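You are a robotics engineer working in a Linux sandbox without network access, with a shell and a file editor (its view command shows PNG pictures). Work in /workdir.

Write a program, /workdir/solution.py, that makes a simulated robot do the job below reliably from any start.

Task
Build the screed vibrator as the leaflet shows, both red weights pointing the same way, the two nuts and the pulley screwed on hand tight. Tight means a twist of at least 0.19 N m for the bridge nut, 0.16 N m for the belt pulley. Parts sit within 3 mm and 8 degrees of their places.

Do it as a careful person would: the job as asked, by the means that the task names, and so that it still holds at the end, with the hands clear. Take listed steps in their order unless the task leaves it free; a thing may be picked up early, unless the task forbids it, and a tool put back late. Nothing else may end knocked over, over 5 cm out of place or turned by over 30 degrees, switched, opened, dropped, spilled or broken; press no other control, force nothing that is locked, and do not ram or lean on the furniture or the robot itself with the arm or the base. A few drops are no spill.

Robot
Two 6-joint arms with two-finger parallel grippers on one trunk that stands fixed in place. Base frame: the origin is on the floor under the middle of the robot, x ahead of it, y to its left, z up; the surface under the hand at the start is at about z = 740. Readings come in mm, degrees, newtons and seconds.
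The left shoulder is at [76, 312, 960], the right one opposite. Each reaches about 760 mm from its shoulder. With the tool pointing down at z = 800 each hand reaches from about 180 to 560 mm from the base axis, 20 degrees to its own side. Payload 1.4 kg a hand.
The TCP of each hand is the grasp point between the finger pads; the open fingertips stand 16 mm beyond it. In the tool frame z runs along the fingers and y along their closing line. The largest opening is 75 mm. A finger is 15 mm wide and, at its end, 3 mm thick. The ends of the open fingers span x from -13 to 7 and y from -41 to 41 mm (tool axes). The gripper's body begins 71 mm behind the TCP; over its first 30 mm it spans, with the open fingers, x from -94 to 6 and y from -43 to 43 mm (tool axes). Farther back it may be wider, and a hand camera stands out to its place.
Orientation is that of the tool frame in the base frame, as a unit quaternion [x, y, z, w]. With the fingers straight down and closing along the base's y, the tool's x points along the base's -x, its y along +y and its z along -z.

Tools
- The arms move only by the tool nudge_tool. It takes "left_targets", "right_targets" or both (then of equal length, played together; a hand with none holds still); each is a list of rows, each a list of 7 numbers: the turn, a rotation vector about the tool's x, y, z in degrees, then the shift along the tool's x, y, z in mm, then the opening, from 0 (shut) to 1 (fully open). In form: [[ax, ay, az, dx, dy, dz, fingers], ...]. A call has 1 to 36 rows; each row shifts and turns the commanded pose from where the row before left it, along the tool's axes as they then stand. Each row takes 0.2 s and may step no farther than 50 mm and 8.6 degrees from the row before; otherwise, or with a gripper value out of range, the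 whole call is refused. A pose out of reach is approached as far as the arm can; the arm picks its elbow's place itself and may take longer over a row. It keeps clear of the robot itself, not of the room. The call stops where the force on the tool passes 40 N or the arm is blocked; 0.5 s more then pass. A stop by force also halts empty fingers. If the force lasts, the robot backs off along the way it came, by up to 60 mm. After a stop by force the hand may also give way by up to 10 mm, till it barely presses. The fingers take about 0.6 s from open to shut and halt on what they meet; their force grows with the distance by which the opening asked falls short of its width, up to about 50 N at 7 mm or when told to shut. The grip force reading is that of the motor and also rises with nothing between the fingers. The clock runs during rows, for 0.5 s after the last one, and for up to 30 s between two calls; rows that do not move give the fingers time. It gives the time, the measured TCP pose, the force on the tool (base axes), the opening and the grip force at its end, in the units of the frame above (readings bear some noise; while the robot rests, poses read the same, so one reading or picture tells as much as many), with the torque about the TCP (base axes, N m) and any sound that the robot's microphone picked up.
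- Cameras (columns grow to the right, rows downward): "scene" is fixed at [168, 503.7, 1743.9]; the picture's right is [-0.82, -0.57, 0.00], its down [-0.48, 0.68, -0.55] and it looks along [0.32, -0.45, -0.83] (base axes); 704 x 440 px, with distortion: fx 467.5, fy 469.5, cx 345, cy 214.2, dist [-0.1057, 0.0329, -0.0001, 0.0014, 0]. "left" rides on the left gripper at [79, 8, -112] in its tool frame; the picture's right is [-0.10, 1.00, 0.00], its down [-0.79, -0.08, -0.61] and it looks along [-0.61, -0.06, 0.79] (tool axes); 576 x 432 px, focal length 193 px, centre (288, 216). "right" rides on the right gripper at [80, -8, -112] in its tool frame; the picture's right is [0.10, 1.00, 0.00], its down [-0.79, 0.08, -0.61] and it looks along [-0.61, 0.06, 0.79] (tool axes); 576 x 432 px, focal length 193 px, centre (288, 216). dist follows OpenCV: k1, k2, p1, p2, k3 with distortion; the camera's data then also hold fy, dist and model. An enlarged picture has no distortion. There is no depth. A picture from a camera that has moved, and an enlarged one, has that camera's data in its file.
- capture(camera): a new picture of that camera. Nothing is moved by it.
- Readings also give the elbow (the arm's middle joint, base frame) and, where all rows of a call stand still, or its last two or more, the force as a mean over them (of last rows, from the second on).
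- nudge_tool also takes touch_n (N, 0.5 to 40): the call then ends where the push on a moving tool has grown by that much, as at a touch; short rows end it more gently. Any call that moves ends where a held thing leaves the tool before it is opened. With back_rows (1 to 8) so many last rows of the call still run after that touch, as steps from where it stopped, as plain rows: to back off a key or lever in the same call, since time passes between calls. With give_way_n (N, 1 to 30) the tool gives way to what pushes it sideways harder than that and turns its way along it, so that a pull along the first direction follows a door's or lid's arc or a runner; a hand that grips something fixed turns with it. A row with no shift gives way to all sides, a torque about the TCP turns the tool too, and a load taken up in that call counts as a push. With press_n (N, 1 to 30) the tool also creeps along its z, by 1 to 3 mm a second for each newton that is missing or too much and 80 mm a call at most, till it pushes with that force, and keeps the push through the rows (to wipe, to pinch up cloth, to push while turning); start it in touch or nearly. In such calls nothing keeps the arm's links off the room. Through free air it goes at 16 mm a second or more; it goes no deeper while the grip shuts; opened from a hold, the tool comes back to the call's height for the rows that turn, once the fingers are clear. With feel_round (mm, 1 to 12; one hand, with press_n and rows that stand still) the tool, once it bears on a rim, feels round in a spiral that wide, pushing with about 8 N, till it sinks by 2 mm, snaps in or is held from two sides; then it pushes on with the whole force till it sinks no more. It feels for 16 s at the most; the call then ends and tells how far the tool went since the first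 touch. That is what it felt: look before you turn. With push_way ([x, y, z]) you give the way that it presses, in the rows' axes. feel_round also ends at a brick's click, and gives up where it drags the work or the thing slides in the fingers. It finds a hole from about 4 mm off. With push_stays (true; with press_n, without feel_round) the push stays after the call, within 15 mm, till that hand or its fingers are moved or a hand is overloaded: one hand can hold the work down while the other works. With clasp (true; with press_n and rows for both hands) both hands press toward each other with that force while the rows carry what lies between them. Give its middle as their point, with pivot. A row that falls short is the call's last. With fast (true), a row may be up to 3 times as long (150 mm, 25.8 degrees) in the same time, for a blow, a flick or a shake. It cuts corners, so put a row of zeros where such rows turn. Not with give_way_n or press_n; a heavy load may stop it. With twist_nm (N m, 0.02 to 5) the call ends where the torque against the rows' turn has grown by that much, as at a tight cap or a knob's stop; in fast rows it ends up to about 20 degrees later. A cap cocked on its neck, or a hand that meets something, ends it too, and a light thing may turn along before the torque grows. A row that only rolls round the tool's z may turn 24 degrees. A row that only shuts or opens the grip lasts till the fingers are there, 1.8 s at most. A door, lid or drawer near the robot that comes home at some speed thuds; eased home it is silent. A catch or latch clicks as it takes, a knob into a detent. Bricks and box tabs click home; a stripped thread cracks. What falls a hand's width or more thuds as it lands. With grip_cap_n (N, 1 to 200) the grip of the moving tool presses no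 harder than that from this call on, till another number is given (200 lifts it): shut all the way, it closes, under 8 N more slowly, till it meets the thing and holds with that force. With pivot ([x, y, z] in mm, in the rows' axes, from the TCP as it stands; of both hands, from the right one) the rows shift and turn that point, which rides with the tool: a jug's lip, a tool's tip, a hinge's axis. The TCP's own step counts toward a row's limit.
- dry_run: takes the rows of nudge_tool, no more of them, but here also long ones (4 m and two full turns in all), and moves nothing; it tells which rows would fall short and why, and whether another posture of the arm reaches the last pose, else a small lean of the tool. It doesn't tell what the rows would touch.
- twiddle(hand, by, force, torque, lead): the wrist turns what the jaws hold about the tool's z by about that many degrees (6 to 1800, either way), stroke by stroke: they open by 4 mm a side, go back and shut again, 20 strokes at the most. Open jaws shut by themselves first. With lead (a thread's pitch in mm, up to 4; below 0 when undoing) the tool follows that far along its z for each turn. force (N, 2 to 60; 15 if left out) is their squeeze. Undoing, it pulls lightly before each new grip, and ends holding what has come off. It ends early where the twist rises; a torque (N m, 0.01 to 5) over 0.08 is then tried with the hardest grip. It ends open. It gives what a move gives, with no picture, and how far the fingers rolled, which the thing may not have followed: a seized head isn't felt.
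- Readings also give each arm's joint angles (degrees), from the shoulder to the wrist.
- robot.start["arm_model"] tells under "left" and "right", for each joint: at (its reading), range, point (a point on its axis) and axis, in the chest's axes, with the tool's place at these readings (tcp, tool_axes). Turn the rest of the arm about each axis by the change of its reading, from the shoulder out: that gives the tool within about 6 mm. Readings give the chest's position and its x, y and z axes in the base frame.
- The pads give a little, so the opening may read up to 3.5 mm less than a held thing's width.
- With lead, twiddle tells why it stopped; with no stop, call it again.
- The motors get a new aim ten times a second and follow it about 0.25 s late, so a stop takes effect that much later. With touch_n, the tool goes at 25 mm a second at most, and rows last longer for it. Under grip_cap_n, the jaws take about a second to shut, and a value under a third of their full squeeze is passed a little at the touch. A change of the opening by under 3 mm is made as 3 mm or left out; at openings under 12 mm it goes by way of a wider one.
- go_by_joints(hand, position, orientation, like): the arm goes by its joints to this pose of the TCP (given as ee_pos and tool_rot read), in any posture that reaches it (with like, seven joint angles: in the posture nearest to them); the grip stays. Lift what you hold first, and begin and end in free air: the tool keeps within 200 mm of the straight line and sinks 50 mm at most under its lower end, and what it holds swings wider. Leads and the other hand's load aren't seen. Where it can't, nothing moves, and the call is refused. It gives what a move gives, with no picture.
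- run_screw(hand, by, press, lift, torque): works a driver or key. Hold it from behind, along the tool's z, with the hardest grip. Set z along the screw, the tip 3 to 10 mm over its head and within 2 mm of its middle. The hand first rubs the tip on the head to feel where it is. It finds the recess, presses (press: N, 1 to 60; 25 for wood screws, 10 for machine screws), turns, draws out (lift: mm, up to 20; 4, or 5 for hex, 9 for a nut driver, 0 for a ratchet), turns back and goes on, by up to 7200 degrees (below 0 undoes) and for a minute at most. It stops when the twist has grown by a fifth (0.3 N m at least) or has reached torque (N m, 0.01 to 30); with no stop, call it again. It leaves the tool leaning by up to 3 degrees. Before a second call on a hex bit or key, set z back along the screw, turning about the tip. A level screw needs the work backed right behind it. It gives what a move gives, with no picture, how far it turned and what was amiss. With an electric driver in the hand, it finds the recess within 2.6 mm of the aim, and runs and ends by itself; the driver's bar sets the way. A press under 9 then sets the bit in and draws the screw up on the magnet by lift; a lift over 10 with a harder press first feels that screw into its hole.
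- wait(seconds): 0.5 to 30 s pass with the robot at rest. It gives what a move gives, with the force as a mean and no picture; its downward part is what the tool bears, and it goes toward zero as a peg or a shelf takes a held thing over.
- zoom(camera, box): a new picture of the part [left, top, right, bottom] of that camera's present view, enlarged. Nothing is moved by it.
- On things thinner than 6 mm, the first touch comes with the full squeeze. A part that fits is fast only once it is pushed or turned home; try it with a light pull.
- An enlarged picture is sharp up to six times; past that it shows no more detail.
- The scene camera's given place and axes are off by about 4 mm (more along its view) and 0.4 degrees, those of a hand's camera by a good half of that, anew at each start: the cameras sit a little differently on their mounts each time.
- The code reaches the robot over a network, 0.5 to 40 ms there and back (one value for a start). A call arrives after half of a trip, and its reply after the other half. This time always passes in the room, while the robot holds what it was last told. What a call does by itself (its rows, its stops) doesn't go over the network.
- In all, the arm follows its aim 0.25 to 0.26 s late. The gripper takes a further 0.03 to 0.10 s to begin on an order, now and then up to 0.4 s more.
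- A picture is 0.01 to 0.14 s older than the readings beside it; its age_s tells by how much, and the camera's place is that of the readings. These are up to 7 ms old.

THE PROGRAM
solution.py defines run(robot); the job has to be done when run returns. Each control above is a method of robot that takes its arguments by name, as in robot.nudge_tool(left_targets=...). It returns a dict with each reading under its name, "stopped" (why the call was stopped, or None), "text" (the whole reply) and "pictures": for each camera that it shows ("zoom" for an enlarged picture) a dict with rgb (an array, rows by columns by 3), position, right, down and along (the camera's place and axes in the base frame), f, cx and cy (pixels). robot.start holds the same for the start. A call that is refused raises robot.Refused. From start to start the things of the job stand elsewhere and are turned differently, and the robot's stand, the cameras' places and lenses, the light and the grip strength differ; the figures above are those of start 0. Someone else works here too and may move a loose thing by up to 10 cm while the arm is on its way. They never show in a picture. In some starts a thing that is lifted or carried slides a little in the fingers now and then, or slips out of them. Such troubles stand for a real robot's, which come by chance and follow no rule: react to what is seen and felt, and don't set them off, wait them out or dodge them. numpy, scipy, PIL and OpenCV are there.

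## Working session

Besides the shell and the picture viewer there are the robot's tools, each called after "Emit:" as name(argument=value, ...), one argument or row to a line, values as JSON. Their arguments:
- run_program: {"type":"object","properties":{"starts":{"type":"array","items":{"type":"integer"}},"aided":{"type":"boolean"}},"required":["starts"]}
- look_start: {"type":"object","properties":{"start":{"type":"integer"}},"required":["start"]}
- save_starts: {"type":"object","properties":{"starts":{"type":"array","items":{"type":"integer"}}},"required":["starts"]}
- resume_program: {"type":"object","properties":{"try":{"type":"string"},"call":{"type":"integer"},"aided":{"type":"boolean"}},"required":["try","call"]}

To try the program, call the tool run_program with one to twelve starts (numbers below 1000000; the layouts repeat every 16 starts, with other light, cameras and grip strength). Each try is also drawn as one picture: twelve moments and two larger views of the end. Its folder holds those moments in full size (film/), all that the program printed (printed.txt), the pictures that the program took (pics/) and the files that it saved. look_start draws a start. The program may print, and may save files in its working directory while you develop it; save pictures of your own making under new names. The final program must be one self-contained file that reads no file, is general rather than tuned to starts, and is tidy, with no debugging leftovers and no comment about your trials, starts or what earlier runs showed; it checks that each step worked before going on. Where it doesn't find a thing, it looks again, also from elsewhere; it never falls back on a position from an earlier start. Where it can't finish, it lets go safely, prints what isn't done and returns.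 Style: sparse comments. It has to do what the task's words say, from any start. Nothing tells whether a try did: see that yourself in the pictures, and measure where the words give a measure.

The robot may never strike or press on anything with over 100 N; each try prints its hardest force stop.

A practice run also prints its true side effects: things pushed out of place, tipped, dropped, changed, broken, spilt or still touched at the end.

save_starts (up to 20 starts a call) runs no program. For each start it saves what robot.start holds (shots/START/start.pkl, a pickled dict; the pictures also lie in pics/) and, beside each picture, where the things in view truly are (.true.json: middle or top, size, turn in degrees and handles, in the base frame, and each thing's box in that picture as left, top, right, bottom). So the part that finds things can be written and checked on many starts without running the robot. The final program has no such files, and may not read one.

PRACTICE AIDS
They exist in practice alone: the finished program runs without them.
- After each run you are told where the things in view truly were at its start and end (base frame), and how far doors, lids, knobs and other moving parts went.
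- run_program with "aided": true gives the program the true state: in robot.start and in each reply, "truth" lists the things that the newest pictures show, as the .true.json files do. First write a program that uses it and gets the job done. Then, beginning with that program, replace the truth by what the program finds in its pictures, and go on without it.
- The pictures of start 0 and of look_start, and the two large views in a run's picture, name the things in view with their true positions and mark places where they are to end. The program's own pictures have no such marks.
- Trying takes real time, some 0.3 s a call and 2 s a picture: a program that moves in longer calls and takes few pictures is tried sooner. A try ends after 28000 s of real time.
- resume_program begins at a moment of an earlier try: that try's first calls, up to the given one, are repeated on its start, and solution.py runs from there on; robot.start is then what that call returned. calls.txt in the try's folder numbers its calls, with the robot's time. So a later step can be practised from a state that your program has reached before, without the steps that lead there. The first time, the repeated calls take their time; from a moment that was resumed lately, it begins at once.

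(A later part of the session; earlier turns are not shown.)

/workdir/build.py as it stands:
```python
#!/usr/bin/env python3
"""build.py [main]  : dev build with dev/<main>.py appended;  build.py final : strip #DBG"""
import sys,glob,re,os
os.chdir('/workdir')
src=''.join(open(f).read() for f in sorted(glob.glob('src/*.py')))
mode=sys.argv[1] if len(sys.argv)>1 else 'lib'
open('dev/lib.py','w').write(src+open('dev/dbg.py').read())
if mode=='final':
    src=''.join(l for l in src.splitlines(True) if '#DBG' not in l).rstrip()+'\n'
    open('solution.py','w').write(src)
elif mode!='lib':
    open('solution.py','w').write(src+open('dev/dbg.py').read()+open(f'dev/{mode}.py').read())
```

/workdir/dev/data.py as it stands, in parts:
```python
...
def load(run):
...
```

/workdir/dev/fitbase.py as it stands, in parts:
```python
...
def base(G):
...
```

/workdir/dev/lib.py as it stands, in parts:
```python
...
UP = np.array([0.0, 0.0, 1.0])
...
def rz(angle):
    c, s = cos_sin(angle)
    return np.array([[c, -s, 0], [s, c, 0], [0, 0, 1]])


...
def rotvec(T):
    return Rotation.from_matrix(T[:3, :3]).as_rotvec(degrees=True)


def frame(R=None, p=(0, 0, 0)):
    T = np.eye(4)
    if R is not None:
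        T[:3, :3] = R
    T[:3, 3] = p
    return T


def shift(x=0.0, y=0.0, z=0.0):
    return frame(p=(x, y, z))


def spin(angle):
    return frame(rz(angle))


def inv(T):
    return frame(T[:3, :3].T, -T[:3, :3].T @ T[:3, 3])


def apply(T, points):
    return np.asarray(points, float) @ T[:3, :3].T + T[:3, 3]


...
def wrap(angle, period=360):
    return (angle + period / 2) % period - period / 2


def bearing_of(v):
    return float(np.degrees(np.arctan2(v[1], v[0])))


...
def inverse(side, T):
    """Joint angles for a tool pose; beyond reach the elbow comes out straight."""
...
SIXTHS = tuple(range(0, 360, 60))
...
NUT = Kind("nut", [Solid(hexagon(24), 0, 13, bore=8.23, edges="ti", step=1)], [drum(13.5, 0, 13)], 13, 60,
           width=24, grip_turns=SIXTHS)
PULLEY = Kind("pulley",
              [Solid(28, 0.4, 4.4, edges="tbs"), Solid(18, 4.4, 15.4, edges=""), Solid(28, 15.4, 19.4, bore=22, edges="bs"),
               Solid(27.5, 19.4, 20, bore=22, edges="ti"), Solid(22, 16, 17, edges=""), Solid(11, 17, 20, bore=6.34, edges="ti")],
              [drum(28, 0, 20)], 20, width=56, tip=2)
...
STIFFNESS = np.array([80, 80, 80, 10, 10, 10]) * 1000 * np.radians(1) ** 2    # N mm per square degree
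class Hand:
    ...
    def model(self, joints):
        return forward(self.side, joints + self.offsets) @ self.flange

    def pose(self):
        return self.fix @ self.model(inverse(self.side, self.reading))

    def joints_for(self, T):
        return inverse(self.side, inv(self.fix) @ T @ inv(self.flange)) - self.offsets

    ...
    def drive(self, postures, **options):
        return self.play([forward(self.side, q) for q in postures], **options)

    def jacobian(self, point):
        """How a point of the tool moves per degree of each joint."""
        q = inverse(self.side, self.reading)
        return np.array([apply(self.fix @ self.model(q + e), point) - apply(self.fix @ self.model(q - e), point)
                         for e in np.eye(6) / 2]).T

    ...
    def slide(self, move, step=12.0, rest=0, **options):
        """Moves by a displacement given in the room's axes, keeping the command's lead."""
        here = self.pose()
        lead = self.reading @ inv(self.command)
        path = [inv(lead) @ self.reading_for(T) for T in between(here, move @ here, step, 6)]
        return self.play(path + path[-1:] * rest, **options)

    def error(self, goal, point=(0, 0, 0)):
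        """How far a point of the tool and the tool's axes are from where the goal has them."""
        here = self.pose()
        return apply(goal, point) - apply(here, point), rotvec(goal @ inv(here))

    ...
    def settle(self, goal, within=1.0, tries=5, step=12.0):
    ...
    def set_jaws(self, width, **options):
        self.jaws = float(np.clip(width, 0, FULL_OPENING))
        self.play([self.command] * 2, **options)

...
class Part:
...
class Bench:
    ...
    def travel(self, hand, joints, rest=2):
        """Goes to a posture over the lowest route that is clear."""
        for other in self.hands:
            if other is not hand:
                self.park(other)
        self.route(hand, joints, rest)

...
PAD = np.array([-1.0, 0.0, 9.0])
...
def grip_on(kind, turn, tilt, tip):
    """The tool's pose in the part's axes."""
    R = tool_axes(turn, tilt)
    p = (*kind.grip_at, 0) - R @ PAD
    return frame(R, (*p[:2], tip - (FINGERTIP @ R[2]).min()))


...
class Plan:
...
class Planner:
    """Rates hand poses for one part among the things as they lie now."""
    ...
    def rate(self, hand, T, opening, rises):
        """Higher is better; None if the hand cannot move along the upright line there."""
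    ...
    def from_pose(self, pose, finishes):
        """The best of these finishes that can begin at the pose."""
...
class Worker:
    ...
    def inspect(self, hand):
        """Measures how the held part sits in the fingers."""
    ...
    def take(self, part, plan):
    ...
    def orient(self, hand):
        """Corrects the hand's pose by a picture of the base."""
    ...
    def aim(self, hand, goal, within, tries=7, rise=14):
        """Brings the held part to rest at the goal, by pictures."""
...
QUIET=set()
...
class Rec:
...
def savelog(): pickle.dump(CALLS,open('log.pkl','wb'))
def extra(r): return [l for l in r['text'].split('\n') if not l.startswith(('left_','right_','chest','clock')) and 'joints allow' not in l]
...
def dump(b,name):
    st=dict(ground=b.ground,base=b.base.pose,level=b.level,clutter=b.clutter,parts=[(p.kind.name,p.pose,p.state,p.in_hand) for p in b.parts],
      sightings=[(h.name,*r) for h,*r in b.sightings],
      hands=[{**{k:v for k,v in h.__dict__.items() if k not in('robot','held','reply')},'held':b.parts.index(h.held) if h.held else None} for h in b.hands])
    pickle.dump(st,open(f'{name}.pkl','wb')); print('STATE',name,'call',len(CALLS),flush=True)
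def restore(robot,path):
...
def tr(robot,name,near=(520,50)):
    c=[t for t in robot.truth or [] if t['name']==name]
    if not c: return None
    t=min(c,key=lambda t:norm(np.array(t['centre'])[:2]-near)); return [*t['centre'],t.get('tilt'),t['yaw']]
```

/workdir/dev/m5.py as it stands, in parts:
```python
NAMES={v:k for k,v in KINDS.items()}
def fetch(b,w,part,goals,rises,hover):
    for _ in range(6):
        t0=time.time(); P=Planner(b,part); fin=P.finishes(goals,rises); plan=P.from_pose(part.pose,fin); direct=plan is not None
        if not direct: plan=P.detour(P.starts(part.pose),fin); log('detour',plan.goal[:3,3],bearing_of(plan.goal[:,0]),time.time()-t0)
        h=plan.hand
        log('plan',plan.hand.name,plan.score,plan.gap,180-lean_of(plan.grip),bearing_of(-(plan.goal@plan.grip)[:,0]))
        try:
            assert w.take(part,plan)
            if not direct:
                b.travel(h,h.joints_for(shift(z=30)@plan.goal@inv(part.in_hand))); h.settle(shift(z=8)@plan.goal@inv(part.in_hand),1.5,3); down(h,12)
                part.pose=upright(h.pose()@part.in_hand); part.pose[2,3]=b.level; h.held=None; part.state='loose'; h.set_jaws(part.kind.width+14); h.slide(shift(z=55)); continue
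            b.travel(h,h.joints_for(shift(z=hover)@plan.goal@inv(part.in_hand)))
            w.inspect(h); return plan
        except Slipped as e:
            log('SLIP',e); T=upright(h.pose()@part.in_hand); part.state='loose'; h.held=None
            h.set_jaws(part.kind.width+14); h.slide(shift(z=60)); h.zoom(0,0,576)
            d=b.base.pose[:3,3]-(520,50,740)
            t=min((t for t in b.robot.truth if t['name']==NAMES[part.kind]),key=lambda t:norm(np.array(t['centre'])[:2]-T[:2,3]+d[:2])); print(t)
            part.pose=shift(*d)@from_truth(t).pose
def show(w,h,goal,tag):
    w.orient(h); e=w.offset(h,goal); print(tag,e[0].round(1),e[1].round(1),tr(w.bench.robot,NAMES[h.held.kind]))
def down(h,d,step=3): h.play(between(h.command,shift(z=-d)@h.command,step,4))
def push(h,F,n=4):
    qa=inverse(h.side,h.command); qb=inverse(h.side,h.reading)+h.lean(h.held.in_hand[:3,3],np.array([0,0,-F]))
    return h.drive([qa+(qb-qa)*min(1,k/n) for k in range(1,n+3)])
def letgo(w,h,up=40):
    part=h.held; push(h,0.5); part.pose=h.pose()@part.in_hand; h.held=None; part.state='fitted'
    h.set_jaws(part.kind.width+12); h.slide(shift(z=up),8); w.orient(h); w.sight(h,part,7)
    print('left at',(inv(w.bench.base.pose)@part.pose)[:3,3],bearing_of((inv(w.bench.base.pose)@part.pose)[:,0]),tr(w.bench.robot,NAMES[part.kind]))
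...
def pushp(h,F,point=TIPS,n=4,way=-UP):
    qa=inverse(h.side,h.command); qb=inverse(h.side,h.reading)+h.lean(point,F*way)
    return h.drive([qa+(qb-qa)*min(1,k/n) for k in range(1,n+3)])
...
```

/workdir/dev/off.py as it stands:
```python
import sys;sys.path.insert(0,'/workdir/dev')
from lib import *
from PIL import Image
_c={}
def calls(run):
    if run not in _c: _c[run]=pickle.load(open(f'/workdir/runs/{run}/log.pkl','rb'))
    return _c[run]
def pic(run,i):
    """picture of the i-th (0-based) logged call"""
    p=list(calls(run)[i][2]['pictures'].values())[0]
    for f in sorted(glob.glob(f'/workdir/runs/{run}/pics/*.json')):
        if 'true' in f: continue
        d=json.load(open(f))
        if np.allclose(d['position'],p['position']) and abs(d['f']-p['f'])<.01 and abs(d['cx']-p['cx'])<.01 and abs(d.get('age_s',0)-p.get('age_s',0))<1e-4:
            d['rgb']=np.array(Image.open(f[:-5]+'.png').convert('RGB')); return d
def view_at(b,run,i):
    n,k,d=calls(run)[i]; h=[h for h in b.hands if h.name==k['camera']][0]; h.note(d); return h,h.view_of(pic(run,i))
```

Emit:
resume_program(
  try="033_start0",
  call=388,
  aided=true,
)

```text
start 0: the program ran to its end; ended at 453 s after 38 calls; force stops 0; side effects: wj bridge is still touched; picture: runs/034_start0/film.png
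truly, at the start (base frame, mm): sealed bearing middle [527.0, 433.0, 746.0], turned -153.0 degrees; vibrator shaft middle [502.0, 280.0, 791.0], turned -90.0 degrees; eccentric weight middle [395.0, 4.0, 749.0], turned -145.0 degrees; brass spacer middle [337.0, 166.0, 746.0], turned -17.0 degrees; eccentric weight middle [433.0, -167.0, 749.0], turned 69.0 degrees; sealed bearing middle [712.0, 381.0, 746.0], turned 69.0 degrees; bearing bridge middle [572.0, -321.0, 747.0], turned 118.0 degrees; bridge nut middle [421.0, 115.0, 746.0], turned 77.0 degrees; bridge nut middle [514.0, 329.0, 746.0], turned 152.0 degrees; belt pulley middle [401.0, -424.0, 750.0], turned -50.0 degrees
truly, at the end (base frame, mm): sealed bearing middle [520.0, 49.0, 765.0], turned 168.0 degrees; vibrator shaft middle [520.0, 49.0, 810.0], turned -90.0 degrees; eccentric weight middle [503.0, 50.0, 786.0], turned -90.0 degrees; brass spacer middle [520.0, 49.0, 802.0], turned 1.0 degrees; eccentric weight middle [503.0, 49.0, 817.0], turned -90.0 degrees; sealed bearing middle [520.0, 49.0, 835.0], turned 47.0 degrees; bearing bridge middle [520.0, 49.0, 838.0], turned -90.0 degrees; bridge nut middle [421.0, 115.0, 746.0], turned 77.0 degrees; bridge nut middle [514.0, 329.0, 746.0], turned 152.0 degrees; belt pulley middle [401.0, -424.0, 750.0], turned -50.0 degrees; shaft block middle [600.0, 250.0, 755.0], turned -90.0 degrees; leaflet middle [847.0, 6.0, 873.0], turned -92.0 degrees
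[0] plan right 21.88 7.0 36.0 64.77
[17] held bridge 1.0 0.9 [0.04 0.1  0.43] [ 0.96  0.26 -0.01] 53.4
[19] held bridge 0.88 0.9 [-0.03 -0.01 -0.03] [-0.18  0.02 -0.01] 53.4
[21] shaft 0.33 0.07 [-0.13 -0.19  0.05] [3.12 5.88 0.04] [ 9.59 -5.34 94.41] 0.28 [520.0, 49.0, 810.0, 0, -90.0]
STATE s12 call 21
[24] aim [-2.66 -2.36 -0.17] [-0.59 -0.26  0.62]
[26] aim [-1.68 -1.95 -1.35] [0.34 0.09 0.33]
[28] aim [0.7  1.25 5.4 ] [0.63 0.3  0.21]
[30] aim [0.64 0.67 1.07] [0.53 0.24 0.12]
[32] aim [ 0.54  0.39 -1.59] [0.55 0.11 0.12]
hover [ 0.7  0.4 35.5] [0.5 0.2 0.2] [521.0, 49.0, 874.0, 1, -90.0]
down [0.4 0.2 6.5] [0.8 0.7 0.1] [520.0, 49.0, 844.0, 1, -90.0]
[520.0, 49.0, 810.0, 0, -90.0]
STATE s13 call 35
2 [ 0.8 -0.3  0.8] [0.4 0.2 0.1] [520.0, 49.0, 838.0, 0, -90.0]
[520.0, 49.0, 810.0, 0, -90.0]
[38] held bridge 0.75 0.9 [-0.    0.03 -0.03] [-0.15 -0.35 -0.06] 53.4
STATE s14 call 38
```

```bash
cd /workdir; tail -1 runs/034_start0/calls.txt; cat > dev/t5.py <<'E'
from off import *
b=restore(None,'/workdir/runs/034_start0/s14.pkl'); B0=b.base.pose
br=b.parts[6]; br.state='fitted'; 
for h in b.hands: h.held=None; h.fix=np.eye(4); h.offsets*=0; h.flange=np.eye(4)
for pos,yaw in (((520,50),0),((520,250),0),((400,400),45),((360,440),45),((520,-80),0)):
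  B=frame(rz(yaw),(*pos,740)); b.base.pose=B; br.pose=B@shift(z=90)@spin(90); 
  nut=Part(NUT,np.eye(4)); pul=Part(PULLEY,np.eye(4)); b.parts=[br]; b.clutter=[(B@shift(265,-44,135),(60,190,135),0)]
  for part,p,op in ((nut,(0,72,104),46),(nut,(0,-72,104),46),(pul,(0,0,109),75)):
    P=Planner(b,part)
    for h in b.hands:
      out=[]
      for tilt in (0,4,8,15,22,29,36):
        ok=[t for t in range(-180,180,5) if P.rate(h,B@shift(*p)@grip_on(part.kind,t,tilt,part.kind.tip),op,(0,22)) is not None]
        out.append(f'{tilt}:{len(ok)*5}'+(f'[{ok[0]},{ok[-1]}]' if ok else ''))
      print(pos,p[1],h.name,*out)
E
cd dev; python3 t5.py
```

```text
426 452.8 s zoom
(520, 50) 72 left 0:70[-135,95] 4:95[-135,95] 8:230[-135,90] 15:190[-115,70] 22:180[-110,65] 29:175[-105,65] 36:175[-105,65]
(520, 50) 72 right 0:0 4:0 8:0 15:0 22:0 29:0 36:10[40,45]
(520, 50) -72 left 0:0 4:0 8:0 15:0 22:0 29:95[-80,10] 36:115[-90,20]
(520, 50) -72 right 0:0 4:0 8:0 15:0 22:105[-20,80] 29:135[-35,95] 36:145[-40,100]
(520, 50) 0 left 0:0 4:0 8:0 15:65[-60,0] 22:135[-95,35] 29:150[-100,45] 36:155[-105,45]
(520, 50) 0 right 0:0 4:0 8:0 15:0 22:0 29:60[10,65] 36:100[-10,85]
(520, 250) 72 left 0:200[-115,120] 4:235[-110,120] 8:230[-110,115] 15:230[-110,115] 22:210[-100,105] 29:200[-95,100] 36:190[-90,95]
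(520, 250) 72 right 0:0 4:0 8:0 15:0 22:0 29:0 36:0
(520, 250) -72 left 0:120[-130,100] 4:235[-130,100] 8:235[-130,100] 15:225[-125,95] 22:195[-110,80] 29:185[-105,75] 36:185[-105,75]
(520, 250) -72 right 0:0 4:0 8:0 15:0 22:0 29:0 36:0
(520, 250) 0 left 0:175[-125,110] 4:235[-120,110] 8:230[-120,105] 15:225[-115,105] 22:210[-110,95] 29:195[-100,90] 36:185[-95,85]
(520, 250) 0 right 0:0 4:0 8:0 15:0 22:0 29:0 36:0
(400, 400) 72 left 0:240[-135,100] 4:240[-135,100] 8:230[-130,95] 15:230[-130,95] 22:220[-125,90] 29:210[-120,85] 36:200[-115,80]
(400, 400) 72 right 0:0 4:0 8:0 15:0 22:0 29:0 36:0
(400, 400) -72 left 0:240[-155,80] 4:240[-155,80] 8:230[-150,75] 15:225[-150,70] 22:220[-145,70] 29:210[-140,65] 36:200[-135,60]
(400, 400) -72 right 0:0 4:0 8:0 15:0 22:0 29:0 36:0
(400, 400) 0 left 0:240[-145,90] 4:235[-145,85] 8:235[-145,85] 15:225[-140,80] 22:215[-135,75] 29:210[-130,75] 36:200[-125,70]
(400, 400) 0 right 0:0 4:0 8:0 15:0 22:0 29:0 36:0
(360, 440) 72 left 0:240[-125,110] 4:240[-125,110] 8:230[-120,105] 15:230[-120,105] 22:220[-115,100] 29:210[-110,95] 36:200[-105,90]
(360, 440) 72 right 0:0 4:0 8:0 15:0 22:0 29:0 36:0
(360, 440) -72 left 0:240[-150,85] 4:235[-145,85] 8:235[-145,85] 15:225[-140,80] 22:215[-135,75] 29:210[-135,70] 36:200[-130,65]
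(360, 440) -72 right 0:0 4:0 8:0 15:0 22:0 29:0 36:0
(360, 440) 0 left 0:245[-140,100] 4:235[-135,95] 8:235[-135,95] 15:225[-130,90] 22:215[-125,85] 29:205[-120,80] 36:195[-115,75]
(360, 440) 0 right 0:0 4:0 8:0 15:0 22:0 29:0 36:0
(520, -80) 72 left 0:0 4:0 8:0 15:0 22:60[-60,-5] 29:110[-85,20] 36:130[-95,30]
(520, -80) 72 right 0:0 4:0 8:0 15:0 22:90[-10,75] 29:120[-25,90] 36:140[-35,100]
(520, -80) -72 left 0:0 4:0 8:0 15:0 22:0 29:0 36:0
(520, -80) -72 right 0:105[-100,135] 4:165[-95,135] 8:230[-95,130] 15:210[-85,120] 22:190[-75,110] 29:180[-70,105] 36:180[-70,105]
(520, -80) 0 left 0:0 4:0 8:0 15:0 22:0 29:0 36:75[-75,-5]
(520, -80) 0 right 0:20[-90,140] 4:0 8:0 15:145[-45,95] 22:155[-50,100] 29:165[-55,105] 36:165[-55,105]
```

```bash
cd /workdir; cat >> dev/x.py <<'E'
def about(p,a,dz=0): return shift(*p)@frame(rz(a),(0,0,dz))@shift(*np.negative(p))
def turn(h,p,angle,dz,step=8,rest=1,**o):
    here=h.pose(); lead=inverse(h.side,h.command)-inverse(h.side,h.reading); n=int(np.ceil(abs(angle)/step))
    qs=[h.joints_for(about(p,angle*i/n,dz*i/n)@here)+lead for i in range(1,n+1)]
    return h.drive(qs+qs[-1:]*rest,**o)
def heading(h): return bearing_of(h.pose()[:,1])-90
E
cat dev/x.py > dev/m5.py; cat >> dev/m5.py <<'E'
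def run(robot):
    robot=Rec(robot); QUIET.update(['cal','base','yellow','fingers','orient','grip error','sight'])
    try:
        b=restore(robot,'/workdir/runs/034_start0/s14.pkl'); w=Worker(b); B=b.base.pose
        h=[h for h in b.hands if h.held][0]
        for F in (8,15,22): push(h,F); show(w,h,B@shift(z=90)@spin(90),F)
        letgo(w,h)
        part=b.parts[8]; h=b.hands[0]; grips=[g for g in (grip_on(NUT,t,22,3) for t in SIXTHS)]
        P=Planner(b,part); fin=[Plan(0,h,g,goal=B@shift(0,72,118)@spin(35-t)) for g,t in zip(grips,SIXTHS)]
        plan=P.from_pose(part.pose,fin); assert w.take(part,plan); goal=plan.goal
        b.travel(h,h.joints_for(shift(z=25)@goal@inv(part.in_hand))); w.inspect(h)
        w.aim(h,goal@shift(z=6),.5); show(w,h,goal,'hover'); dump(b,'s15')
        down(h,12); show(w,h,goal,'down'); push(h,2); show(w,h,goal,'push'); dump(b,'s16')
        p=goal[:3,3]
        for i in range(4):
            r=turn(h,p,-30,-.17); show(w,h,goal,r); print(h.torque,h.force,extra(h.reply))
        dump(b,'s17')
    finally: savelog()
E
python3 build.py m5
```

```text
(no output)
```

Emit:
resume_program(
  try="034_start0",
  call=426,
  aided=true,
)

```text
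start 0: the program ran to its end; ended at 504 s after 47 calls; force stops 0; side effects: wj nut2 is still touched; picture: runs/035_start0/film.png
truly, at the start (base frame, mm): sealed bearing middle [527.0, 433.0, 746.0], turned -153.0 degrees; vibrator shaft middle [502.0, 280.0, 791.0], turned -90.0 degrees; eccentric weight middle [395.0, 4.0, 749.0], turned -145.0 degrees; brass spacer middle [337.0, 166.0, 746.0], turned -17.0 degrees; eccentric weight middle [433.0, -167.0, 749.0], turned 69.0 degrees; sealed bearing middle [712.0, 381.0, 746.0], turned 69.0 degrees; bearing bridge middle [572.0, -321.0, 747.0], turned 118.0 degrees; bridge nut middle [421.0, 115.0, 746.0], turned 77.0 degrees; bridge nut middle [514.0, 329.0, 746.0], turned 152.0 degrees; belt pulley middle [401.0, -424.0, 750.0], turned -50.0 degrees
truly, at the end (base frame, mm): vibrator shaft middle [520.0, 49.0, 810.0], turned -90.0 degrees; eccentric weight middle [503.0, 50.0, 786.0], turned -90.0 degrees; eccentric weight middle [503.0, 49.0, 817.0], turned -90.0 degrees; sealed bearing middle [520.0, 49.0, 834.0], turned 47.0 degrees; bearing bridge middle [520.0, 49.0, 838.0], turned -90.0 degrees; bridge nut middle [421.0, 115.0, 746.0], turned 77.0 degrees; bridge nut middle [520.0, 122.0, 863.0], turned 65.0 degrees; belt pulley middle [401.0, -424.0, 750.0], turned -50.0 degrees; shaft block middle [600.0, 250.0, 755.0], turned -90.0 degrees; leaflet middle [847.0, 6.0, 873.0], turned -92.0 degrees
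8 [-0.6 -0.3  0.3] [  -0.2   -0.8 -179.9] [520.0, 49.0, 838.0, 1, -90.0]
15 [-0.6  0.1  0.6] [   0.1   -0.9 -179.9] [520.0, 49.0, 838.0, 1, -90.0]
22 [-0.8 -0.1  0.8] [  -0.    -0.8 -179.9] [520.0, 49.0, 838.0, 0, -90.0]
left at [  5.25   1.91 100.78] -89.81532358856374 [520.0, 49.0, 838.0, 0, -90.0]
[25] held nut 0.96 0.78 [ 0.64 -0.21  0.53] [-1.12 -0.25 -0.15] 23.2
[27] held nut 0.88 0.78 [ 0.17 -0.02  0.08] [-0.04 -0.09 -0.02] 23.2
[30] aim [-2.54  0.73  1.91] [0.25 0.12 0.2 ]
[32] aim [-0.6  -1.36 -2.65] [-0.42 -0.28  0.33]
[34] aim [-0.17 -0.43  0.75] [-0.27 -0.21  0.18]
hover [-0.1 -0.2  6.6] [-0.3 -0.2  0.2] [520.0, 123.0, 871.0, 0, -175.0]
STATE s15 call 35
down [ 0.4 -0.2 -0.6] [-0.2 -0.1  0.1] [520.0, 122.0, 863.0, 0, -175.0]
push [ 0.2 -0.1 -0.6] [-0.1  0.1  0.2] [520.0, 122.0, 863.0, 0, -175.0]
STATE s16 call 39
None [ 0.5 -0.6 -0.9] [ -0.2   0.2 -29.5] [520.0, 122.0, 863.0, 0, 156.0]
[-0.08 -0.09  0.03] [ 1.4 -0.8  2.7] []
None [ 0.5 -0.8 -1. ] [ -0.3   0.3 -59.6] [520.0, 122.0, 863.0, 0, 126.0]
[0.01 0.13 0.07] [ 2.3 -0.3  3. ] []
None [ 0.1 -1.  -1.2] [ -0.3   0.7 -89.6] [520.0, 122.0, 863.0, 0, 96.0]
[0.1  0.08 0.13] [-4.8  1.   0.8] []
None [-0.3 -1.6 -1.6] [   0.1    1.1 -119.8] [520.0, 122.0, 863.0, 0, 65.0]
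[ 0.06 -0.26  0.  ] [-11.1   3.    0.4] []
STATE s17 call 47
```

```bash
cd /workdir; tail -1 runs/035_start0/calls.txt; cat dev/x.py > dev/m5.py; cat >> dev/m5.py <<'E'
def run(robot):
    robot=Rec(robot); QUIET.update(['cal','base','yellow','fingers','orient','grip error','sight'])
    try:
        b=restore(robot,'/workdir/runs/035_start0/s17.pkl'); w=Worker(b); B=b.base.pose
        h=[h for h in b.hands if h.held][0]; part=h.held; h.held=None; part.state='fitted'; p=apply(B,(0,72,117)); z=117
        for i in range(24):
            yaw=heading(h); z-=2/3
            h.set_jaws(46); turn(h,p,120,3)
            goal=frame(None,apply(B,(0,72,max(z,104.5))))@grip_on(NUT,yaw+120,22,3)
            if i<2: w.orient(h)
            e0=h.error(goal,PAD); h.settle(goal,1.2,2); e=h.error(goal,PAD)
            h.set_jaws(0); e1=h.error(goal,PAD); y0=heading(h)
            r=turn(h,p,-120,-.67,twist_nm=.35)
            if i%3==0 or r:
                w.orient(h); print(i,e0[0].round(1),e[0].round(1),e1[0].round(1),round(h.opening,1),round(heading(h)-y0),r,tr(robot,'bridge nut',(520,122)),h.torque[2],extra(h.reply))
            if r: break
        dump(b,'s18')
    finally: savelog()
E
python3 build.py m5
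```

```text
473 504.0 s zoom
```

Emit:
resume_program(
  try="035_start0",
  call=473,
  aided=true,
)

```text
start 0: the program ran to its end; ended at 705 s after 110 calls; force stops 0; side effects: wj nut2 is still touched; picture: runs/036_start0/film.png
truly, at the start (base frame, mm): sealed bearing middle [527.0, 433.0, 746.0], turned -153.0 degrees; vibrator shaft middle [502.0, 280.0, 791.0], turned -90.0 degrees; eccentric weight middle [395.0, 4.0, 749.0], turned -145.0 degrees; brass spacer middle [337.0, 166.0, 746.0], turned -17.0 degrees; eccentric weight middle [433.0, -167.0, 749.0], turned 69.0 degrees; sealed bearing middle [712.0, 381.0, 746.0], turned 69.0 degrees; bearing bridge middle [572.0, -321.0, 747.0], turned 118.0 degrees; bridge nut middle [421.0, 115.0, 746.0], turned 77.0 degrees; bridge nut middle [514.0, 329.0, 746.0], turned 152.0 degrees; belt pulley middle [401.0, -424.0, 750.0], turned -50.0 degrees
truly, at the end (base frame, mm): vibrator shaft middle [520.0, 50.0, 810.0], turned -90.0 degrees; eccentric weight middle [503.0, 50.0, 786.0], turned -90.0 degrees; eccentric weight middle [503.0, 49.0, 817.0], turned -90.0 degrees; sealed bearing middle [520.0, 50.0, 834.0], turned 47.0 degrees; bearing bridge middle [520.0, 50.0, 838.0], turned -91.0 degrees; bridge nut middle [421.0, 115.0, 746.0], turned 77.0 degrees; bridge nut middle [520.0, 122.0, 851.0], turned 174.0 degrees; belt pulley middle [401.0, -424.0, 750.0], turned -50.0 degrees; shaft block middle [600.0, 250.0, 755.0], turned -90.0 degrees; leaflet middle [847.0, 6.0, 873.0], turned -92.0 degrees
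0 [1.7 0.9 3.2] [-1.2  0.5 -1.4] [-0.4 -0.7 -1.9] 22.9 -119 None [520.0, 122.0, 862.0, 0, -54.0] 0.03 []
3 [-0.1  2.  -4.8] [ 1.3 -0.1  3.7] [0.8 0.1 3.4] 23.1 -120 None [520.0, 122.0, 860.0, 0, -53.0] 0.1 []
6 [ 1.1  0.  -1.1] [ 0.8 -0.3  1.3] [ 0.6 -0.8  1.8] 23.1 -120 None [520.0, 122.0, 858.0, 0, -52.0] -0.01 []
9 [-0.9 -0.1 -2.2] [ 1.4 -0.9  4.2] [0.2 0.2 3.8] 23.2 -120 None [520.0, 122.0, 856.0, 0, -51.0] 0.09 []
12 [-1.2  0.2 -6.5] [-0.1 -0.1  2.5] [0.7 0.5 2.5] 23.1 -119 None [520.0, 122.0, 854.0, 0, -50.0] 0.05 []
15 [-0.  -0.7 -0.6] [-0.  -0.7 -0.6] [-0.5 -0.  -0.8] 22.9 -120 None [520.0, 122.0, 852.0, 0, -49.0] 0.03 []
[109] stopped left stopped in row 4 (left hand): the torque grew by the amount asked; the commanded pose is now the measured one
17 [ 1.2 -1.3 -4.6] [ 0.8 -0.3  0.8] [0.1 0.  0.2] 23.0 -19 stopped in row 4 (left hand): the torque grew by the amount asked; the commanded pose is now the measured one [520.0, 122.0, 851.0, 0, 174.0] -0.27 ['stopped in row 4 (left hand): the torque grew by the amount asked; the commanded pose is now the measured one']
STATE s18 call 110
```

```bash
cd /workdir; tail -1 runs/036_start0/calls.txt; cat dev/x.py > dev/m5.py; cat >> dev/m5.py <<'E'
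def run(robot):
    robot=Rec(robot); QUIET.update(['cal','base','yellow','fingers','orient','grip error','sight'])
    try:
        b=restore(robot,'/workdir/runs/036_start0/s18.pkl'); w=Worker(b); B=b.base.pose
        h=b.hands[0]; p=apply(B,(0,72,104)); y0=heading(h)
        for i in range(14):
            r=turn(h,p,-1.5,0,rest=3)
            w.orient(h); dq=inverse(h.side,h.command)-inverse(h.side,h.reading)
            print(i,round(h.opening,1),round(heading(h)-y0,1),r,tr(robot,'bridge nut',(520,122))[2:],h.torque,dq,extra(h.reply))
    finally: savelog()
E
python3 build.py m5
```

```text
583 704.5 s zoom
```

Emit:
resume_program(
  try="036_start0",
  call=583,
  aided=true,
)

```text
start 0: the program ran to its end; ended at 724 s after 28 calls; force stops 0; side effects: wj nut2 is still touched; picture: runs/037_start0/film.png
truly, at the start (base frame, mm): sealed bearing middle [527.0, 433.0, 746.0], turned -153.0 degrees; vibrator shaft middle [502.0, 280.0, 791.0], turned -90.0 degrees; eccentric weight middle [395.0, 4.0, 749.0], turned -145.0 degrees; brass spacer middle [337.0, 166.0, 746.0], turned -17.0 degrees; eccentric weight middle [433.0, -167.0, 749.0], turned 69.0 degrees; sealed bearing middle [712.0, 381.0, 746.0], turned 69.0 degrees; bearing bridge middle [572.0, -321.0, 747.0], turned 118.0 degrees; bridge nut middle [421.0, 115.0, 746.0], turned 77.0 degrees; bridge nut middle [514.0, 329.0, 746.0], turned 152.0 degrees; belt pulley middle [401.0, -424.0, 750.0], turned -50.0 degrees
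truly, at the end (base frame, mm): vibrator shaft middle [520.0, 50.0, 810.0], turned -90.0 degrees; eccentric weight middle [503.0, 50.0, 786.0], turned -90.0 degrees; eccentric weight middle [503.0, 49.0, 817.0], turned -90.0 degrees; sealed bearing middle [520.0, 50.0, 834.0], turned 47.0 degrees; bearing bridge middle [520.0, 50.0, 838.0], turned -91.0 degrees; bridge nut middle [421.0, 115.0, 746.0], turned 77.0 degrees; bridge nut middle [520.0, 122.0, 851.0], turned 168.0 degrees; belt pulley middle [401.0, -424.0, 750.0], turned -50.0 degrees; shaft block middle [600.0, 250.0, 755.0], turned -90.0 degrees; leaflet middle [847.0, 6.0, 873.0], turned -92.0 degrees
0 23.0 -0.1 None [851.0, 0, 174.0] [0.14 0.07 0.05] [ 0.01 -0.06  0.2  -0.37  0.2   1.3 ] []
1 23.0 -0.4 None [851.0, 0, 174.0] [0.04 0.05 0.27] [ 0.02 -0.29  0.62 -0.93  0.55  2.43] []
2 23.0 -0.9 None [851.0, 0, 174.0] [0.09 0.   0.43] [ 0.04  0.01  0.05 -0.5   0.82  3.45] []
3 23.0 -1.3 None [851.0, 0, 173.0] [ 0.06 -0.01  0.55] [ 0.11 -0.06  0.2  -0.78  1.17  4.51] []
4 23.1 -2.2 None [851.0, 0, 173.0] [0.12 0.01 0.72] [ 0.2  -0.22  0.49 -1.14  1.38  5.14] []
5 23.1 -3.4 None [851.0, 0, 172.0] [ 0.11 -0.03  0.76] [ 0.17 -0.13  0.3  -1.01  1.43  5.52] []
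6 23.2 -4.8 None [851.0, 0, 171.0] [0.13 0.02 0.79] [ 0.13 -0.15  0.36 -1.05  1.37  5.57] []
7 23.2 -5.9 None [851.0, 0, 170.0] [0.11 0.01 0.85] [ 0.11 -0.41  0.87 -1.59  1.33  5.9 ] []
8 23.3 -7.2 None [851.0, 0, 169.0] [0.15 0.04 0.87] [ 0.12  0.07 -0.07 -0.72  1.44  6.15] []
9 23.6 -8.7 None [851.0, 0, 169.0] [0.02 0.16 0.83] [-0.04 -0.05  0.18 -0.91  1.04  6.04] []
10 24.0 -10.0 None [851.0, 0, 169.0] [-0.09  0.15  0.87] [-0.07 -0.22  0.5  -1.17  0.95  6.23] []
11 24.2 -11.9 None [851.0, 0, 169.0] [-0.01  0.18  0.85] [-0.09 -0.25  0.54 -1.14  0.83  5.84] []
12 24.4 -13.4 None [851.0, 0, 168.0] [-0.05  0.14  0.81] [-0.07 -0.19  0.4  -0.97  0.83  5.83] []
13 24.8 -15.1 None [851.0, 0, 168.0] [-0.1   0.17  0.77] [ 0.02 -0.07  0.17 -0.66  0.97  5.63] []
```

```bash
cd /workdir; sed -i 's/def fetch(b,w,part,goals,rises,hover):/def fetch(b,w,part,goals,rises,hover,fin0=None):/; s/fin=P.finishes(goals,rises);/fin=fin0 or P.finishes(goals,rises);/' dev/x.py; cat dev/x.py > dev/m5.py; cat >> dev/m5.py <<'E'
def run(robot):
    robot=Rec(robot); QUIET.update(['cal','base','yellow','fingers','orient','grip error','sight'])
    try:
        b=restore(robot,'/workdir/runs/036_start0/s18.pkl'); w=Worker(b); B=b.base.pose
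        h=b.hands[0]; h.set_jaws(46); h.slide(shift(z=50)); b.parts[8].pose=B@shift(0,72,104); b.parts[6].pose=B@shift(z=90)@spin(90)
        part=b.parts[9]
        fin=[Plan(0,h,grip_on(PULLEY,t,29,2),goal=B@shift(0,0,120)@spin(30-t)) for t in range(0,360,10)]
        plan=fetch(b,w,part,None,None,25,fin); goal=plan.goal
        w.aim(h,goal@shift(z=6),.5); show(w,h,goal,'hover'); dump(b,'s19')
        down(h,12); show(w,h,goal,'down'); push(h,2); show(w,h,goal,'push'); dump(b,'s20')
        p=goal[:3,3]; z=h.pose()@part.in_hand; z=z[2,3]-b.level
        r=turn(h,p,-120,-.58); show(w,h,goal,r); print(tr(robot,'vibrator shaft')); h.held=None
        for i in range(3):
            z-=.58
            h.set_jaws(75); turn(h,p,120,3)
            goal=frame(None,apply(B,(0,0,z)))@grip_on(PULLEY,30,29,2)
            w.orient(h); h.settle(goal,1.2,2); e=h.error(goal,PAD)
            h.set_jaws(0); y0=heading(h)
            r=turn(h,p,-120,-.58,twist_nm=.35)
            w.orient(h); print(i,e[0].round(1),round(h.opening,1),round(heading(h)-y0),r,tr(robot,'belt pulley'),tr(robot,'vibrator shaft'),h.torque[2],extra(h.reply))
        dump(b,'s21')
    finally: savelog()
E
python3 build.py m5
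```

```text
(no output)
```

Emit:
resume_program(
  try="036_start0",
  call=583,
  aided=true,
)

```text
start 0: the program ran to its end; ended at 811 s after 78 calls; force stops 0; side effects: wj pulley is still touched; picture: runs/038_start0/film.png
truly, at the start (base frame, mm): sealed bearing middle [527.0, 433.0, 746.0], turned -153.0 degrees; vibrator shaft middle [502.0, 280.0, 791.0], turned -90.0 degrees; eccentric weight middle [395.0, 4.0, 749.0], turned -145.0 degrees; brass spacer middle [337.0, 166.0, 746.0], turned -17.0 degrees; eccentric weight middle [433.0, -167.0, 749.0], turned 69.0 degrees; sealed bearing middle [712.0, 381.0, 746.0], turned 69.0 degrees; bearing bridge middle [572.0, -321.0, 747.0], turned 118.0 degrees; bridge nut middle [421.0, 115.0, 746.0], turned 77.0 degrees; bridge nut middle [514.0, 329.0, 746.0], turned 152.0 degrees; belt pulley middle [401.0, -424.0, 750.0], turned -50.0 degrees
truly, at the end (base frame, mm): vibrator shaft middle [520.0, 49.0, 810.0], turned -93.0 degrees; eccentric weight middle [503.0, 50.0, 786.0], turned -93.0 degrees; eccentric weight middle [503.0, 50.0, 817.0], turned -93.0 degrees; sealed bearing middle [520.0, 49.0, 834.0], turned 45.0 degrees; bearing bridge middle [520.0, 50.0, 838.0], turned -91.0 degrees; bridge nut middle [421.0, 115.0, 746.0], turned 77.0 degrees; bridge nut middle [520.0, 122.0, 851.0], turned 174.0 degrees; belt pulley middle [520.0, 49.0, 864.0], turned -38.0 degrees; shaft block middle [600.0, 250.0, 755.0], turned -90.0 degrees; leaflet middle [847.0, 6.0, 873.0], turned -92.0 degrees
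[2] detour [390.     0.   740.52] 10.0 0.44
[2] plan right 30.96 7.0 22.0 40.0
[15] held pulley 0.86 0.97 [ 0.08 -0.2   0.63] [-0.95 -0.11 -0.  ] 55.5
[20] plan left 15.49 7.0 29.0 28.77
[34] held pulley 0.84 0.97 [-0.39  0.3   0.35] [-0.29  0.3   0.  ] 55.3
[36] held pulley 0.84 0.97 [-0.    0.03  0.  ] [ 0.02 -0.01 -0.  ] 55.3
[39] aim [ 1.78 -1.43 -7.6 ] [ 0.79 -0.2   0.38]
[41] aim [ 2.26 -0.09  1.82] [ 0.15 -0.05  0.15]
[43] aim [-0.51 -0.3   1.38] [-0.09 -0.1   0.05]
[45] aim [-0.06  1.39 -2.85] [ 0.2  -0.3  -0.12]
[47] aim [-0.01 -0.21  1.25] [-0.19 -0.17 -0.05]
hover [ 0.5 -0.4  7.3] [-0.2 -0.2 -0. ] [519.0, 49.0, 878.0, 0, 78.0]
STATE s19 call 48
down [-0.3 -0.8 -2.5] [-0.3 -0.2  0. ] [520.0, 49.0, 867.0, 1, 78.0]
push [ 0.  -0.8 -4.5] [-0.  -0.2  0.5] [520.0, 49.0, 866.0, 0, 79.0]
STATE s20 call 52
None [-0.6  1.2 -5.2] [  -0.9   -0.6 -118.1] [519.0, 50.0, 866.0, 1, -40.0]
[520.0, 50.0, 810.0, 1, -91.0]
0 [ 0.4 -0.9  0.6] 55.4 -120 None [520.0, 49.0, 865.0, 0, -159.0] [520.0, 50.0, 810.0, 0, -91.0] 0.04 []
1 [-0.2  0.3  1.4] 55.4 -120 None [520.0, 49.0, 865.0, 1, 81.0] [520.0, 50.0, 810.0, 1, -92.0] 0.05 []
2 [ 0.2 -0.3  0.9] 55.3 -119 None [520.0, 49.0, 864.0, 0, -38.0] [520.0, 49.0, 810.0, 0, -93.0] 0.02 []
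STATE s21 call 78
```

```bash
cd /workdir; tail -1 runs/038_start0/calls.txt; cat dev/x.py > dev/m5.py; cat >> dev/m5.py <<'E'
def run(robot):
    robot=Rec(robot); QUIET.update(['cal','base','yellow','fingers','orient','grip error','sight'])
    try:
        b=restore(robot,'/workdir/runs/038_start0/s21.pkl'); w=Worker(b); B=b.base.pose
        h=b.hands[0]; p=apply(B,(0,0,114)); z=114
        for i in range(14):
            z=max(109,z-.58)
            h.set_jaws(75); turn(h,p,120,3)
            goal=frame(None,apply(B,(0,0,z)))@grip_on(PULLEY,30,29,2)
            h.settle(goal,1.2,2); e=h.error(goal,PAD)
            if i in (6,7,8,9): dump(b,f's22_{i}')
            h.set_jaws(0); y0=heading(h); tq=[]
            for k in range(3): r=turn(h,p,-40,-.19,twist_nm=.35); tq.append(float(h.torque[2]))
            w.orient(h); s=tr(robot,'vibrator shaft'); print(i,round(heading(h)-y0),r,tr(robot,'belt pulley')[2:],s,tq,extra(h.reply))
            if r or abs(wrap(s[4]+90))>30: break
        dump(b,'s23')
    finally: savelog()
E
python3 build.py m5
```

```text
661 811.3 s zoom
```

Emit:
resume_program(
  try="038_start0",
  call=661,
  aided=true,
)

```text
start 0: the program ran to its end; ended at 822 s after 8 calls; force stops 0; side effects: wj shaft is still touched; picture: runs/039_start0/film.png
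truly, at the start (base frame, mm): sealed bearing middle [527.0, 433.0, 746.0], turned -153.0 degrees; vibrator shaft middle [502.0, 280.0, 791.0], turned -90.0 degrees; eccentric weight middle [395.0, 4.0, 749.0], turned -145.0 degrees; brass spacer middle [337.0, 166.0, 746.0], turned -17.0 degrees; eccentric weight middle [433.0, -167.0, 749.0], turned 69.0 degrees; sealed bearing middle [712.0, 381.0, 746.0], turned 69.0 degrees; bearing bridge middle [572.0, -321.0, 747.0], turned 118.0 degrees; bridge nut middle [421.0, 115.0, 746.0], turned 77.0 degrees; bridge nut middle [514.0, 329.0, 746.0], turned 152.0 degrees; belt pulley middle [401.0, -424.0, 750.0], turned -50.0 degrees
truly, at the end (base frame, mm): sealed bearing middle [520.0, 49.0, 765.0], turned 168.0 degrees; vibrator shaft middle [520.0, 50.0, 810.0], turned 155.0 degrees; eccentric weight middle [527.0, 65.0, 786.0], turned 155.0 degrees; eccentric weight middle [527.0, 65.0, 817.0], turned 155.0 degrees; sealed bearing middle [520.0, 49.0, 834.0], turned -67.0 degrees; bearing bridge middle [520.0, 50.0, 838.0], turned -91.0 degrees; bridge nut middle [421.0, 115.0, 746.0], turned 77.0 degrees; bridge nut middle [520.0, 122.0, 851.0], turned 174.0 degrees; belt pulley middle [391.0, -417.0, 750.0], turned -51.0 degrees; shaft block middle [600.0, 250.0, 755.0], turned -90.0 degrees; leaflet middle [847.0, 6.0, 873.0], turned -92.0 degrees
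0 -119 None [750.0, 0, -51.0] [520.0, 50.0, 810.0, 0, 155.0] [0.08, 0.12, 0.04] []
STATE s23 call 8
```

```bash
cd /workdir; cat dev/x.py > dev/m5.py; cat >> dev/m5.py <<'E'
def run(robot):
    robot=Rec(robot); QUIET.update(['cal','base','yellow','fingers','orient','grip error','sight','aim','held'])
    try:
        b=restore(robot,'/workdir/runs/036_start0/s18.pkl'); w=Worker(b); B=b.base.pose
        h=b.hands[0]; h.set_jaws(46); h.slide(shift(z=50)); b.parts[8].pose=B@shift(0,72,104); b.parts[6].pose=B@shift(z=90)@spin(90)
        part=b.parts[9]
        fin=[Plan(0,h,grip_on(PULLEY,t,29,2),goal=B@shift(0,0,120)@spin(30-t)) for t in range(0,360,10)]
        plan=fetch(b,w,part,None,None,25,fin); goal=plan.goal
        w.aim(h,goal@shift(z=6),.5); show(w,h,goal,'hover')
        down(h,12); push(h,2); show(w,h,goal,'push')
        p=goal[:3,3]; z=h.pose()@part.in_hand; z=z[2,3]-b.level
        r=turn(h,p,-120,-.58); show(w,h,goal,r); print(tr(robot,'vibrator shaft')); h.held=None
        for i in range(20):
            z=max(109,z-.58)
            h.set_jaws(75); turn(h,p,120,3)
            goal=frame(None,apply(B,(0,0,z)))@grip_on(PULLEY,30,29,2)
            if i==0: w.orient(h)
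            h.settle(goal,1.2,2); e=h.error(goal,PAD)
            h.set_jaws(0); y0=heading(h); tq=[]
            for k in range(3):
                r=turn(h,p,-40,-.19,twist_nm=.35); tq.append(float(h.torque[2]))
                if r: break
            w.orient(h); s=tr(robot,'vibrator shaft'); print(i,round(heading(h)-y0),r,tr(robot,'belt pulley')[2:],s[3:],tq,extra(h.reply))
            if r or abs(wrap(s[4]+90))>130: break
        dump(b,'s23')
    finally: savelog()
E
python3 build.py m5
```

```text
(no output)
```

Emit:
resume_program(
  try="036_start0",
  call=583,
  aided=true,
)

```text
start 0: the program ran to its end; ended at 945 s after 177 calls; force stops 0; side effects: wj pulley is still touched; picture: runs/040_start0/film.png
truly, at the start (base frame, mm): sealed bearing middle [527.0, 433.0, 746.0], turned -153.0 degrees; vibrator shaft middle [502.0, 280.0, 791.0], turned -90.0 degrees; eccentric weight middle [395.0, 4.0, 749.0], turned -145.0 degrees; brass spacer middle [337.0, 166.0, 746.0], turned -17.0 degrees; eccentric weight middle [433.0, -167.0, 749.0], turned 69.0 degrees; sealed bearing middle [712.0, 381.0, 746.0], turned 69.0 degrees; bearing bridge middle [572.0, -321.0, 747.0], turned 118.0 degrees; bridge nut middle [421.0, 115.0, 746.0], turned 77.0 degrees; bridge nut middle [514.0, 329.0, 746.0], turned 152.0 degrees; belt pulley middle [401.0, -424.0, 750.0], turned -50.0 degrees
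truly, at the end (base frame, mm): sealed bearing middle [520.0, 49.0, 765.0], turned 168.0 degrees; vibrator shaft middle [520.0, 50.0, 810.0], turned 135.0 degrees; eccentric weight middle [532.0, 61.0, 786.0], turned 135.0 degrees; eccentric weight middle [532.0, 62.0, 817.0], turned 135.0 degrees; sealed bearing middle [520.0, 50.0, 834.0], turned -87.0 degrees; bearing bridge middle [520.0, 50.0, 838.0], turned -91.0 degrees; bridge nut middle [421.0, 115.0, 746.0], turned 77.0 degrees; bridge nut middle [520.0, 122.0, 851.0], turned 174.0 degrees; belt pulley middle [519.0, 50.0, 860.0], turned -34.0 degrees; shaft block middle [600.0, 250.0, 755.0], turned -90.0 degrees; leaflet middle [847.0, 6.0, 873.0], turned -92.0 degrees
[2] detour [390.     0.   740.52] 10.0 0.43
[2] plan right 30.96 7.0 22.0 40.0
[15] stopped right stopped in row 6 (right hand): the held thing left the tool; the commanded pose is now the measured one
[15] SLIP the pulley slipped out
{'name': 'belt pulley', 'centre': [392.0, -421.0, 750.0], 'size': [56.0, 56.0, 20.0], 'yaw': -51.0, 'tilt': 0, 'foot_top_z': [740.0, 760.0]}
[18] detour [390.     0.   740.52] 10.0 0.43
[18] plan right 30.94 7.0 22.0 40.0
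[35] plan left 15.49 7.0 29.0 28.77
hover [ 0.2 -0.   5.9] [ 0.  -0.3  0.4] [519.0, 50.0, 876.0, 0, 80.0]
push [ 0.1 -0.9 -4.6] [ 0.  -0.2  0.6] [520.0, 49.0, 866.0, 0, 80.0]
None [-0.9  0.8 -5.2] [  -0.8   -0.4 -118.4] [520.0, 49.0, 866.0, 0, -39.0]
[520.0, 49.0, 810.0, 0, -91.0]
0 -119 None [865.0, 1, -158.0] [1, -91.0] [0.09, 0.01, 0.01] []
1 -120 None [865.0, 0, 83.0] [0, -93.0] [0.05, 0.06, -0.04] []
2 -119 None [864.0, 0, -37.0] [0, -94.0] [0.04, 0.09, 0.04] []
3 -119 None [864.0, 1, -156.0] [1, -94.0] [0.08, 0.12, 0.04] []
4 -119 None [863.0, 1, 85.0] [1, -95.0] [0.14, 0.05, 0.03] []
5 -119 None [863.0, 1, -35.0] [1, -96.0] [0.04, 0.0, 0.13] []
6 -120 None [862.0, 1, -155.0] [1, -97.0] [0.08, 0.08, 0.02] []
7 -120 None [862.0, 1, 86.0] [1, -98.0] [0.05, 0.06, -0.02] []
8 -120 None [861.0, 1, -34.0] [1, -99.0] [0.08, 0.1, 0.06] []
9 -120 None [861.0, 1, -155.0] [1, -101.0] [0.09, 0.03, 0.05] []
10 -119 None [860.0, 0, 86.0] [0, -108.0] [0.09, 0.11, 0.09] []
11 -120 None [860.0, 1, -34.0] [1, 135.0] [0.11, 0.07, 0.11] []
STATE s23 call 177
```

```bash
cd /workdir; tail -1 runs/040_start0/calls.txt; python3 - <<'E'
import pickle
s=pickle.load(open('/workdir/shots/0/start.pkl','rb'))
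print([ (j['range']) for j in s['arm_model']['right']['joints']] if 'joints' in s['arm_model']['right'] else s['arm_model']['right'])
E
cat dev/x.py > dev/m5.py; cat >> dev/m5.py <<'E'
def run(robot):
    robot=Rec(robot); QUIET.update(['cal','base','yellow','fingers','orient','grip error','sight','aim','held'])
    try:
        b=restore(robot,'/workdir/runs/040_start0/s23.pkl'); w=Worker(b); B=b.base.pose
        h=b.hands[0]; p=apply(B,(0,0,110)); w.orient(h); print(tr(robot,'belt pulley'),tr(robot,'vibrator shaft'))
        h.set_jaws(75); turn(h,p,120,3); goal=frame(None,apply(B,(0,0,110)))@grip_on(PULLEY,30,29,2); w.orient(h); h.settle(goal,1.2,2); h.set_jaws(0)
        for F,way in ((0,-UP),(15,-UP),(30,-UP),(15,rz(-60)[:,0]),(28,rz(-80)[:,0])):
            pushp(h,F,PAD,way=way)
            for k in range(3):
                y0=heading(h); r=turn(h,p,-7,0,rest=3); dq=inverse(h.side,h.command)-inverse(h.side,h.reading)
                J=h.jacobian(apply(inv(h.pose()),p)); q=inverse(h.side,h.reading)
                W=np.array([rotvec(h.model(q+e)@inv(h.model(q-e))) for e in np.eye(6)/2]).T
                wr=np.linalg.solve(np.vstack([J,np.radians(W)]).T,dq*STIFFNESS)
                print(F,round(heading(h)-y0,1),h.force,h.torque,wr[:3],wr[3:]/1000)
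            w.orient(h); print(tr(robot,'belt pulley'),tr(robot,'vibrator shaft'))
        pushp(h,0,PAD)
    finally: savelog()
E
python3 build.py m5
```

```text
760 945.0 s zoom
{'at': [41.06, 11.57, 0.0, 80.58, 87.45, 90.05, 40.94], 'range': [[-148.0, 173.0], [-88.0, 118.0], [0.0, 0.0], [2.0, 175.0], [-88.0, 88.0], [2.0, 178.0], [-118.0, 118.0]], 'point': [[60.0, -300.0, -40.9], [75.1, -286.8, 0.0], [75.1, -286.8, 0.0], [115.0, -252.1, 258.6], [301.3, -89.8, 309.4], [331.5, -63.5, 235.7], [301.9, -89.3, 200.1]], 'axis': [[0.0, 0.0, 1.0], [-0.6568, 0.7541, 0.0], [0.0, 0.0, 0.0], [-0.6568, 0.7541, 0.0], [-0.6568, 0.7541, 0.0], [-0.754, -0.6568, -0.0069], [0.0058, 0.0039, -1.0]], 'slides': [False, False, False, False, False, False, False], 'tcp': [258.7, -88.9, 68.8], 'tool_axes': [[-1.0, -0.002, -0.0058], [-0.002, 1.0, 0.0039], [0.0058, 0.0039, -1.0]]}
```

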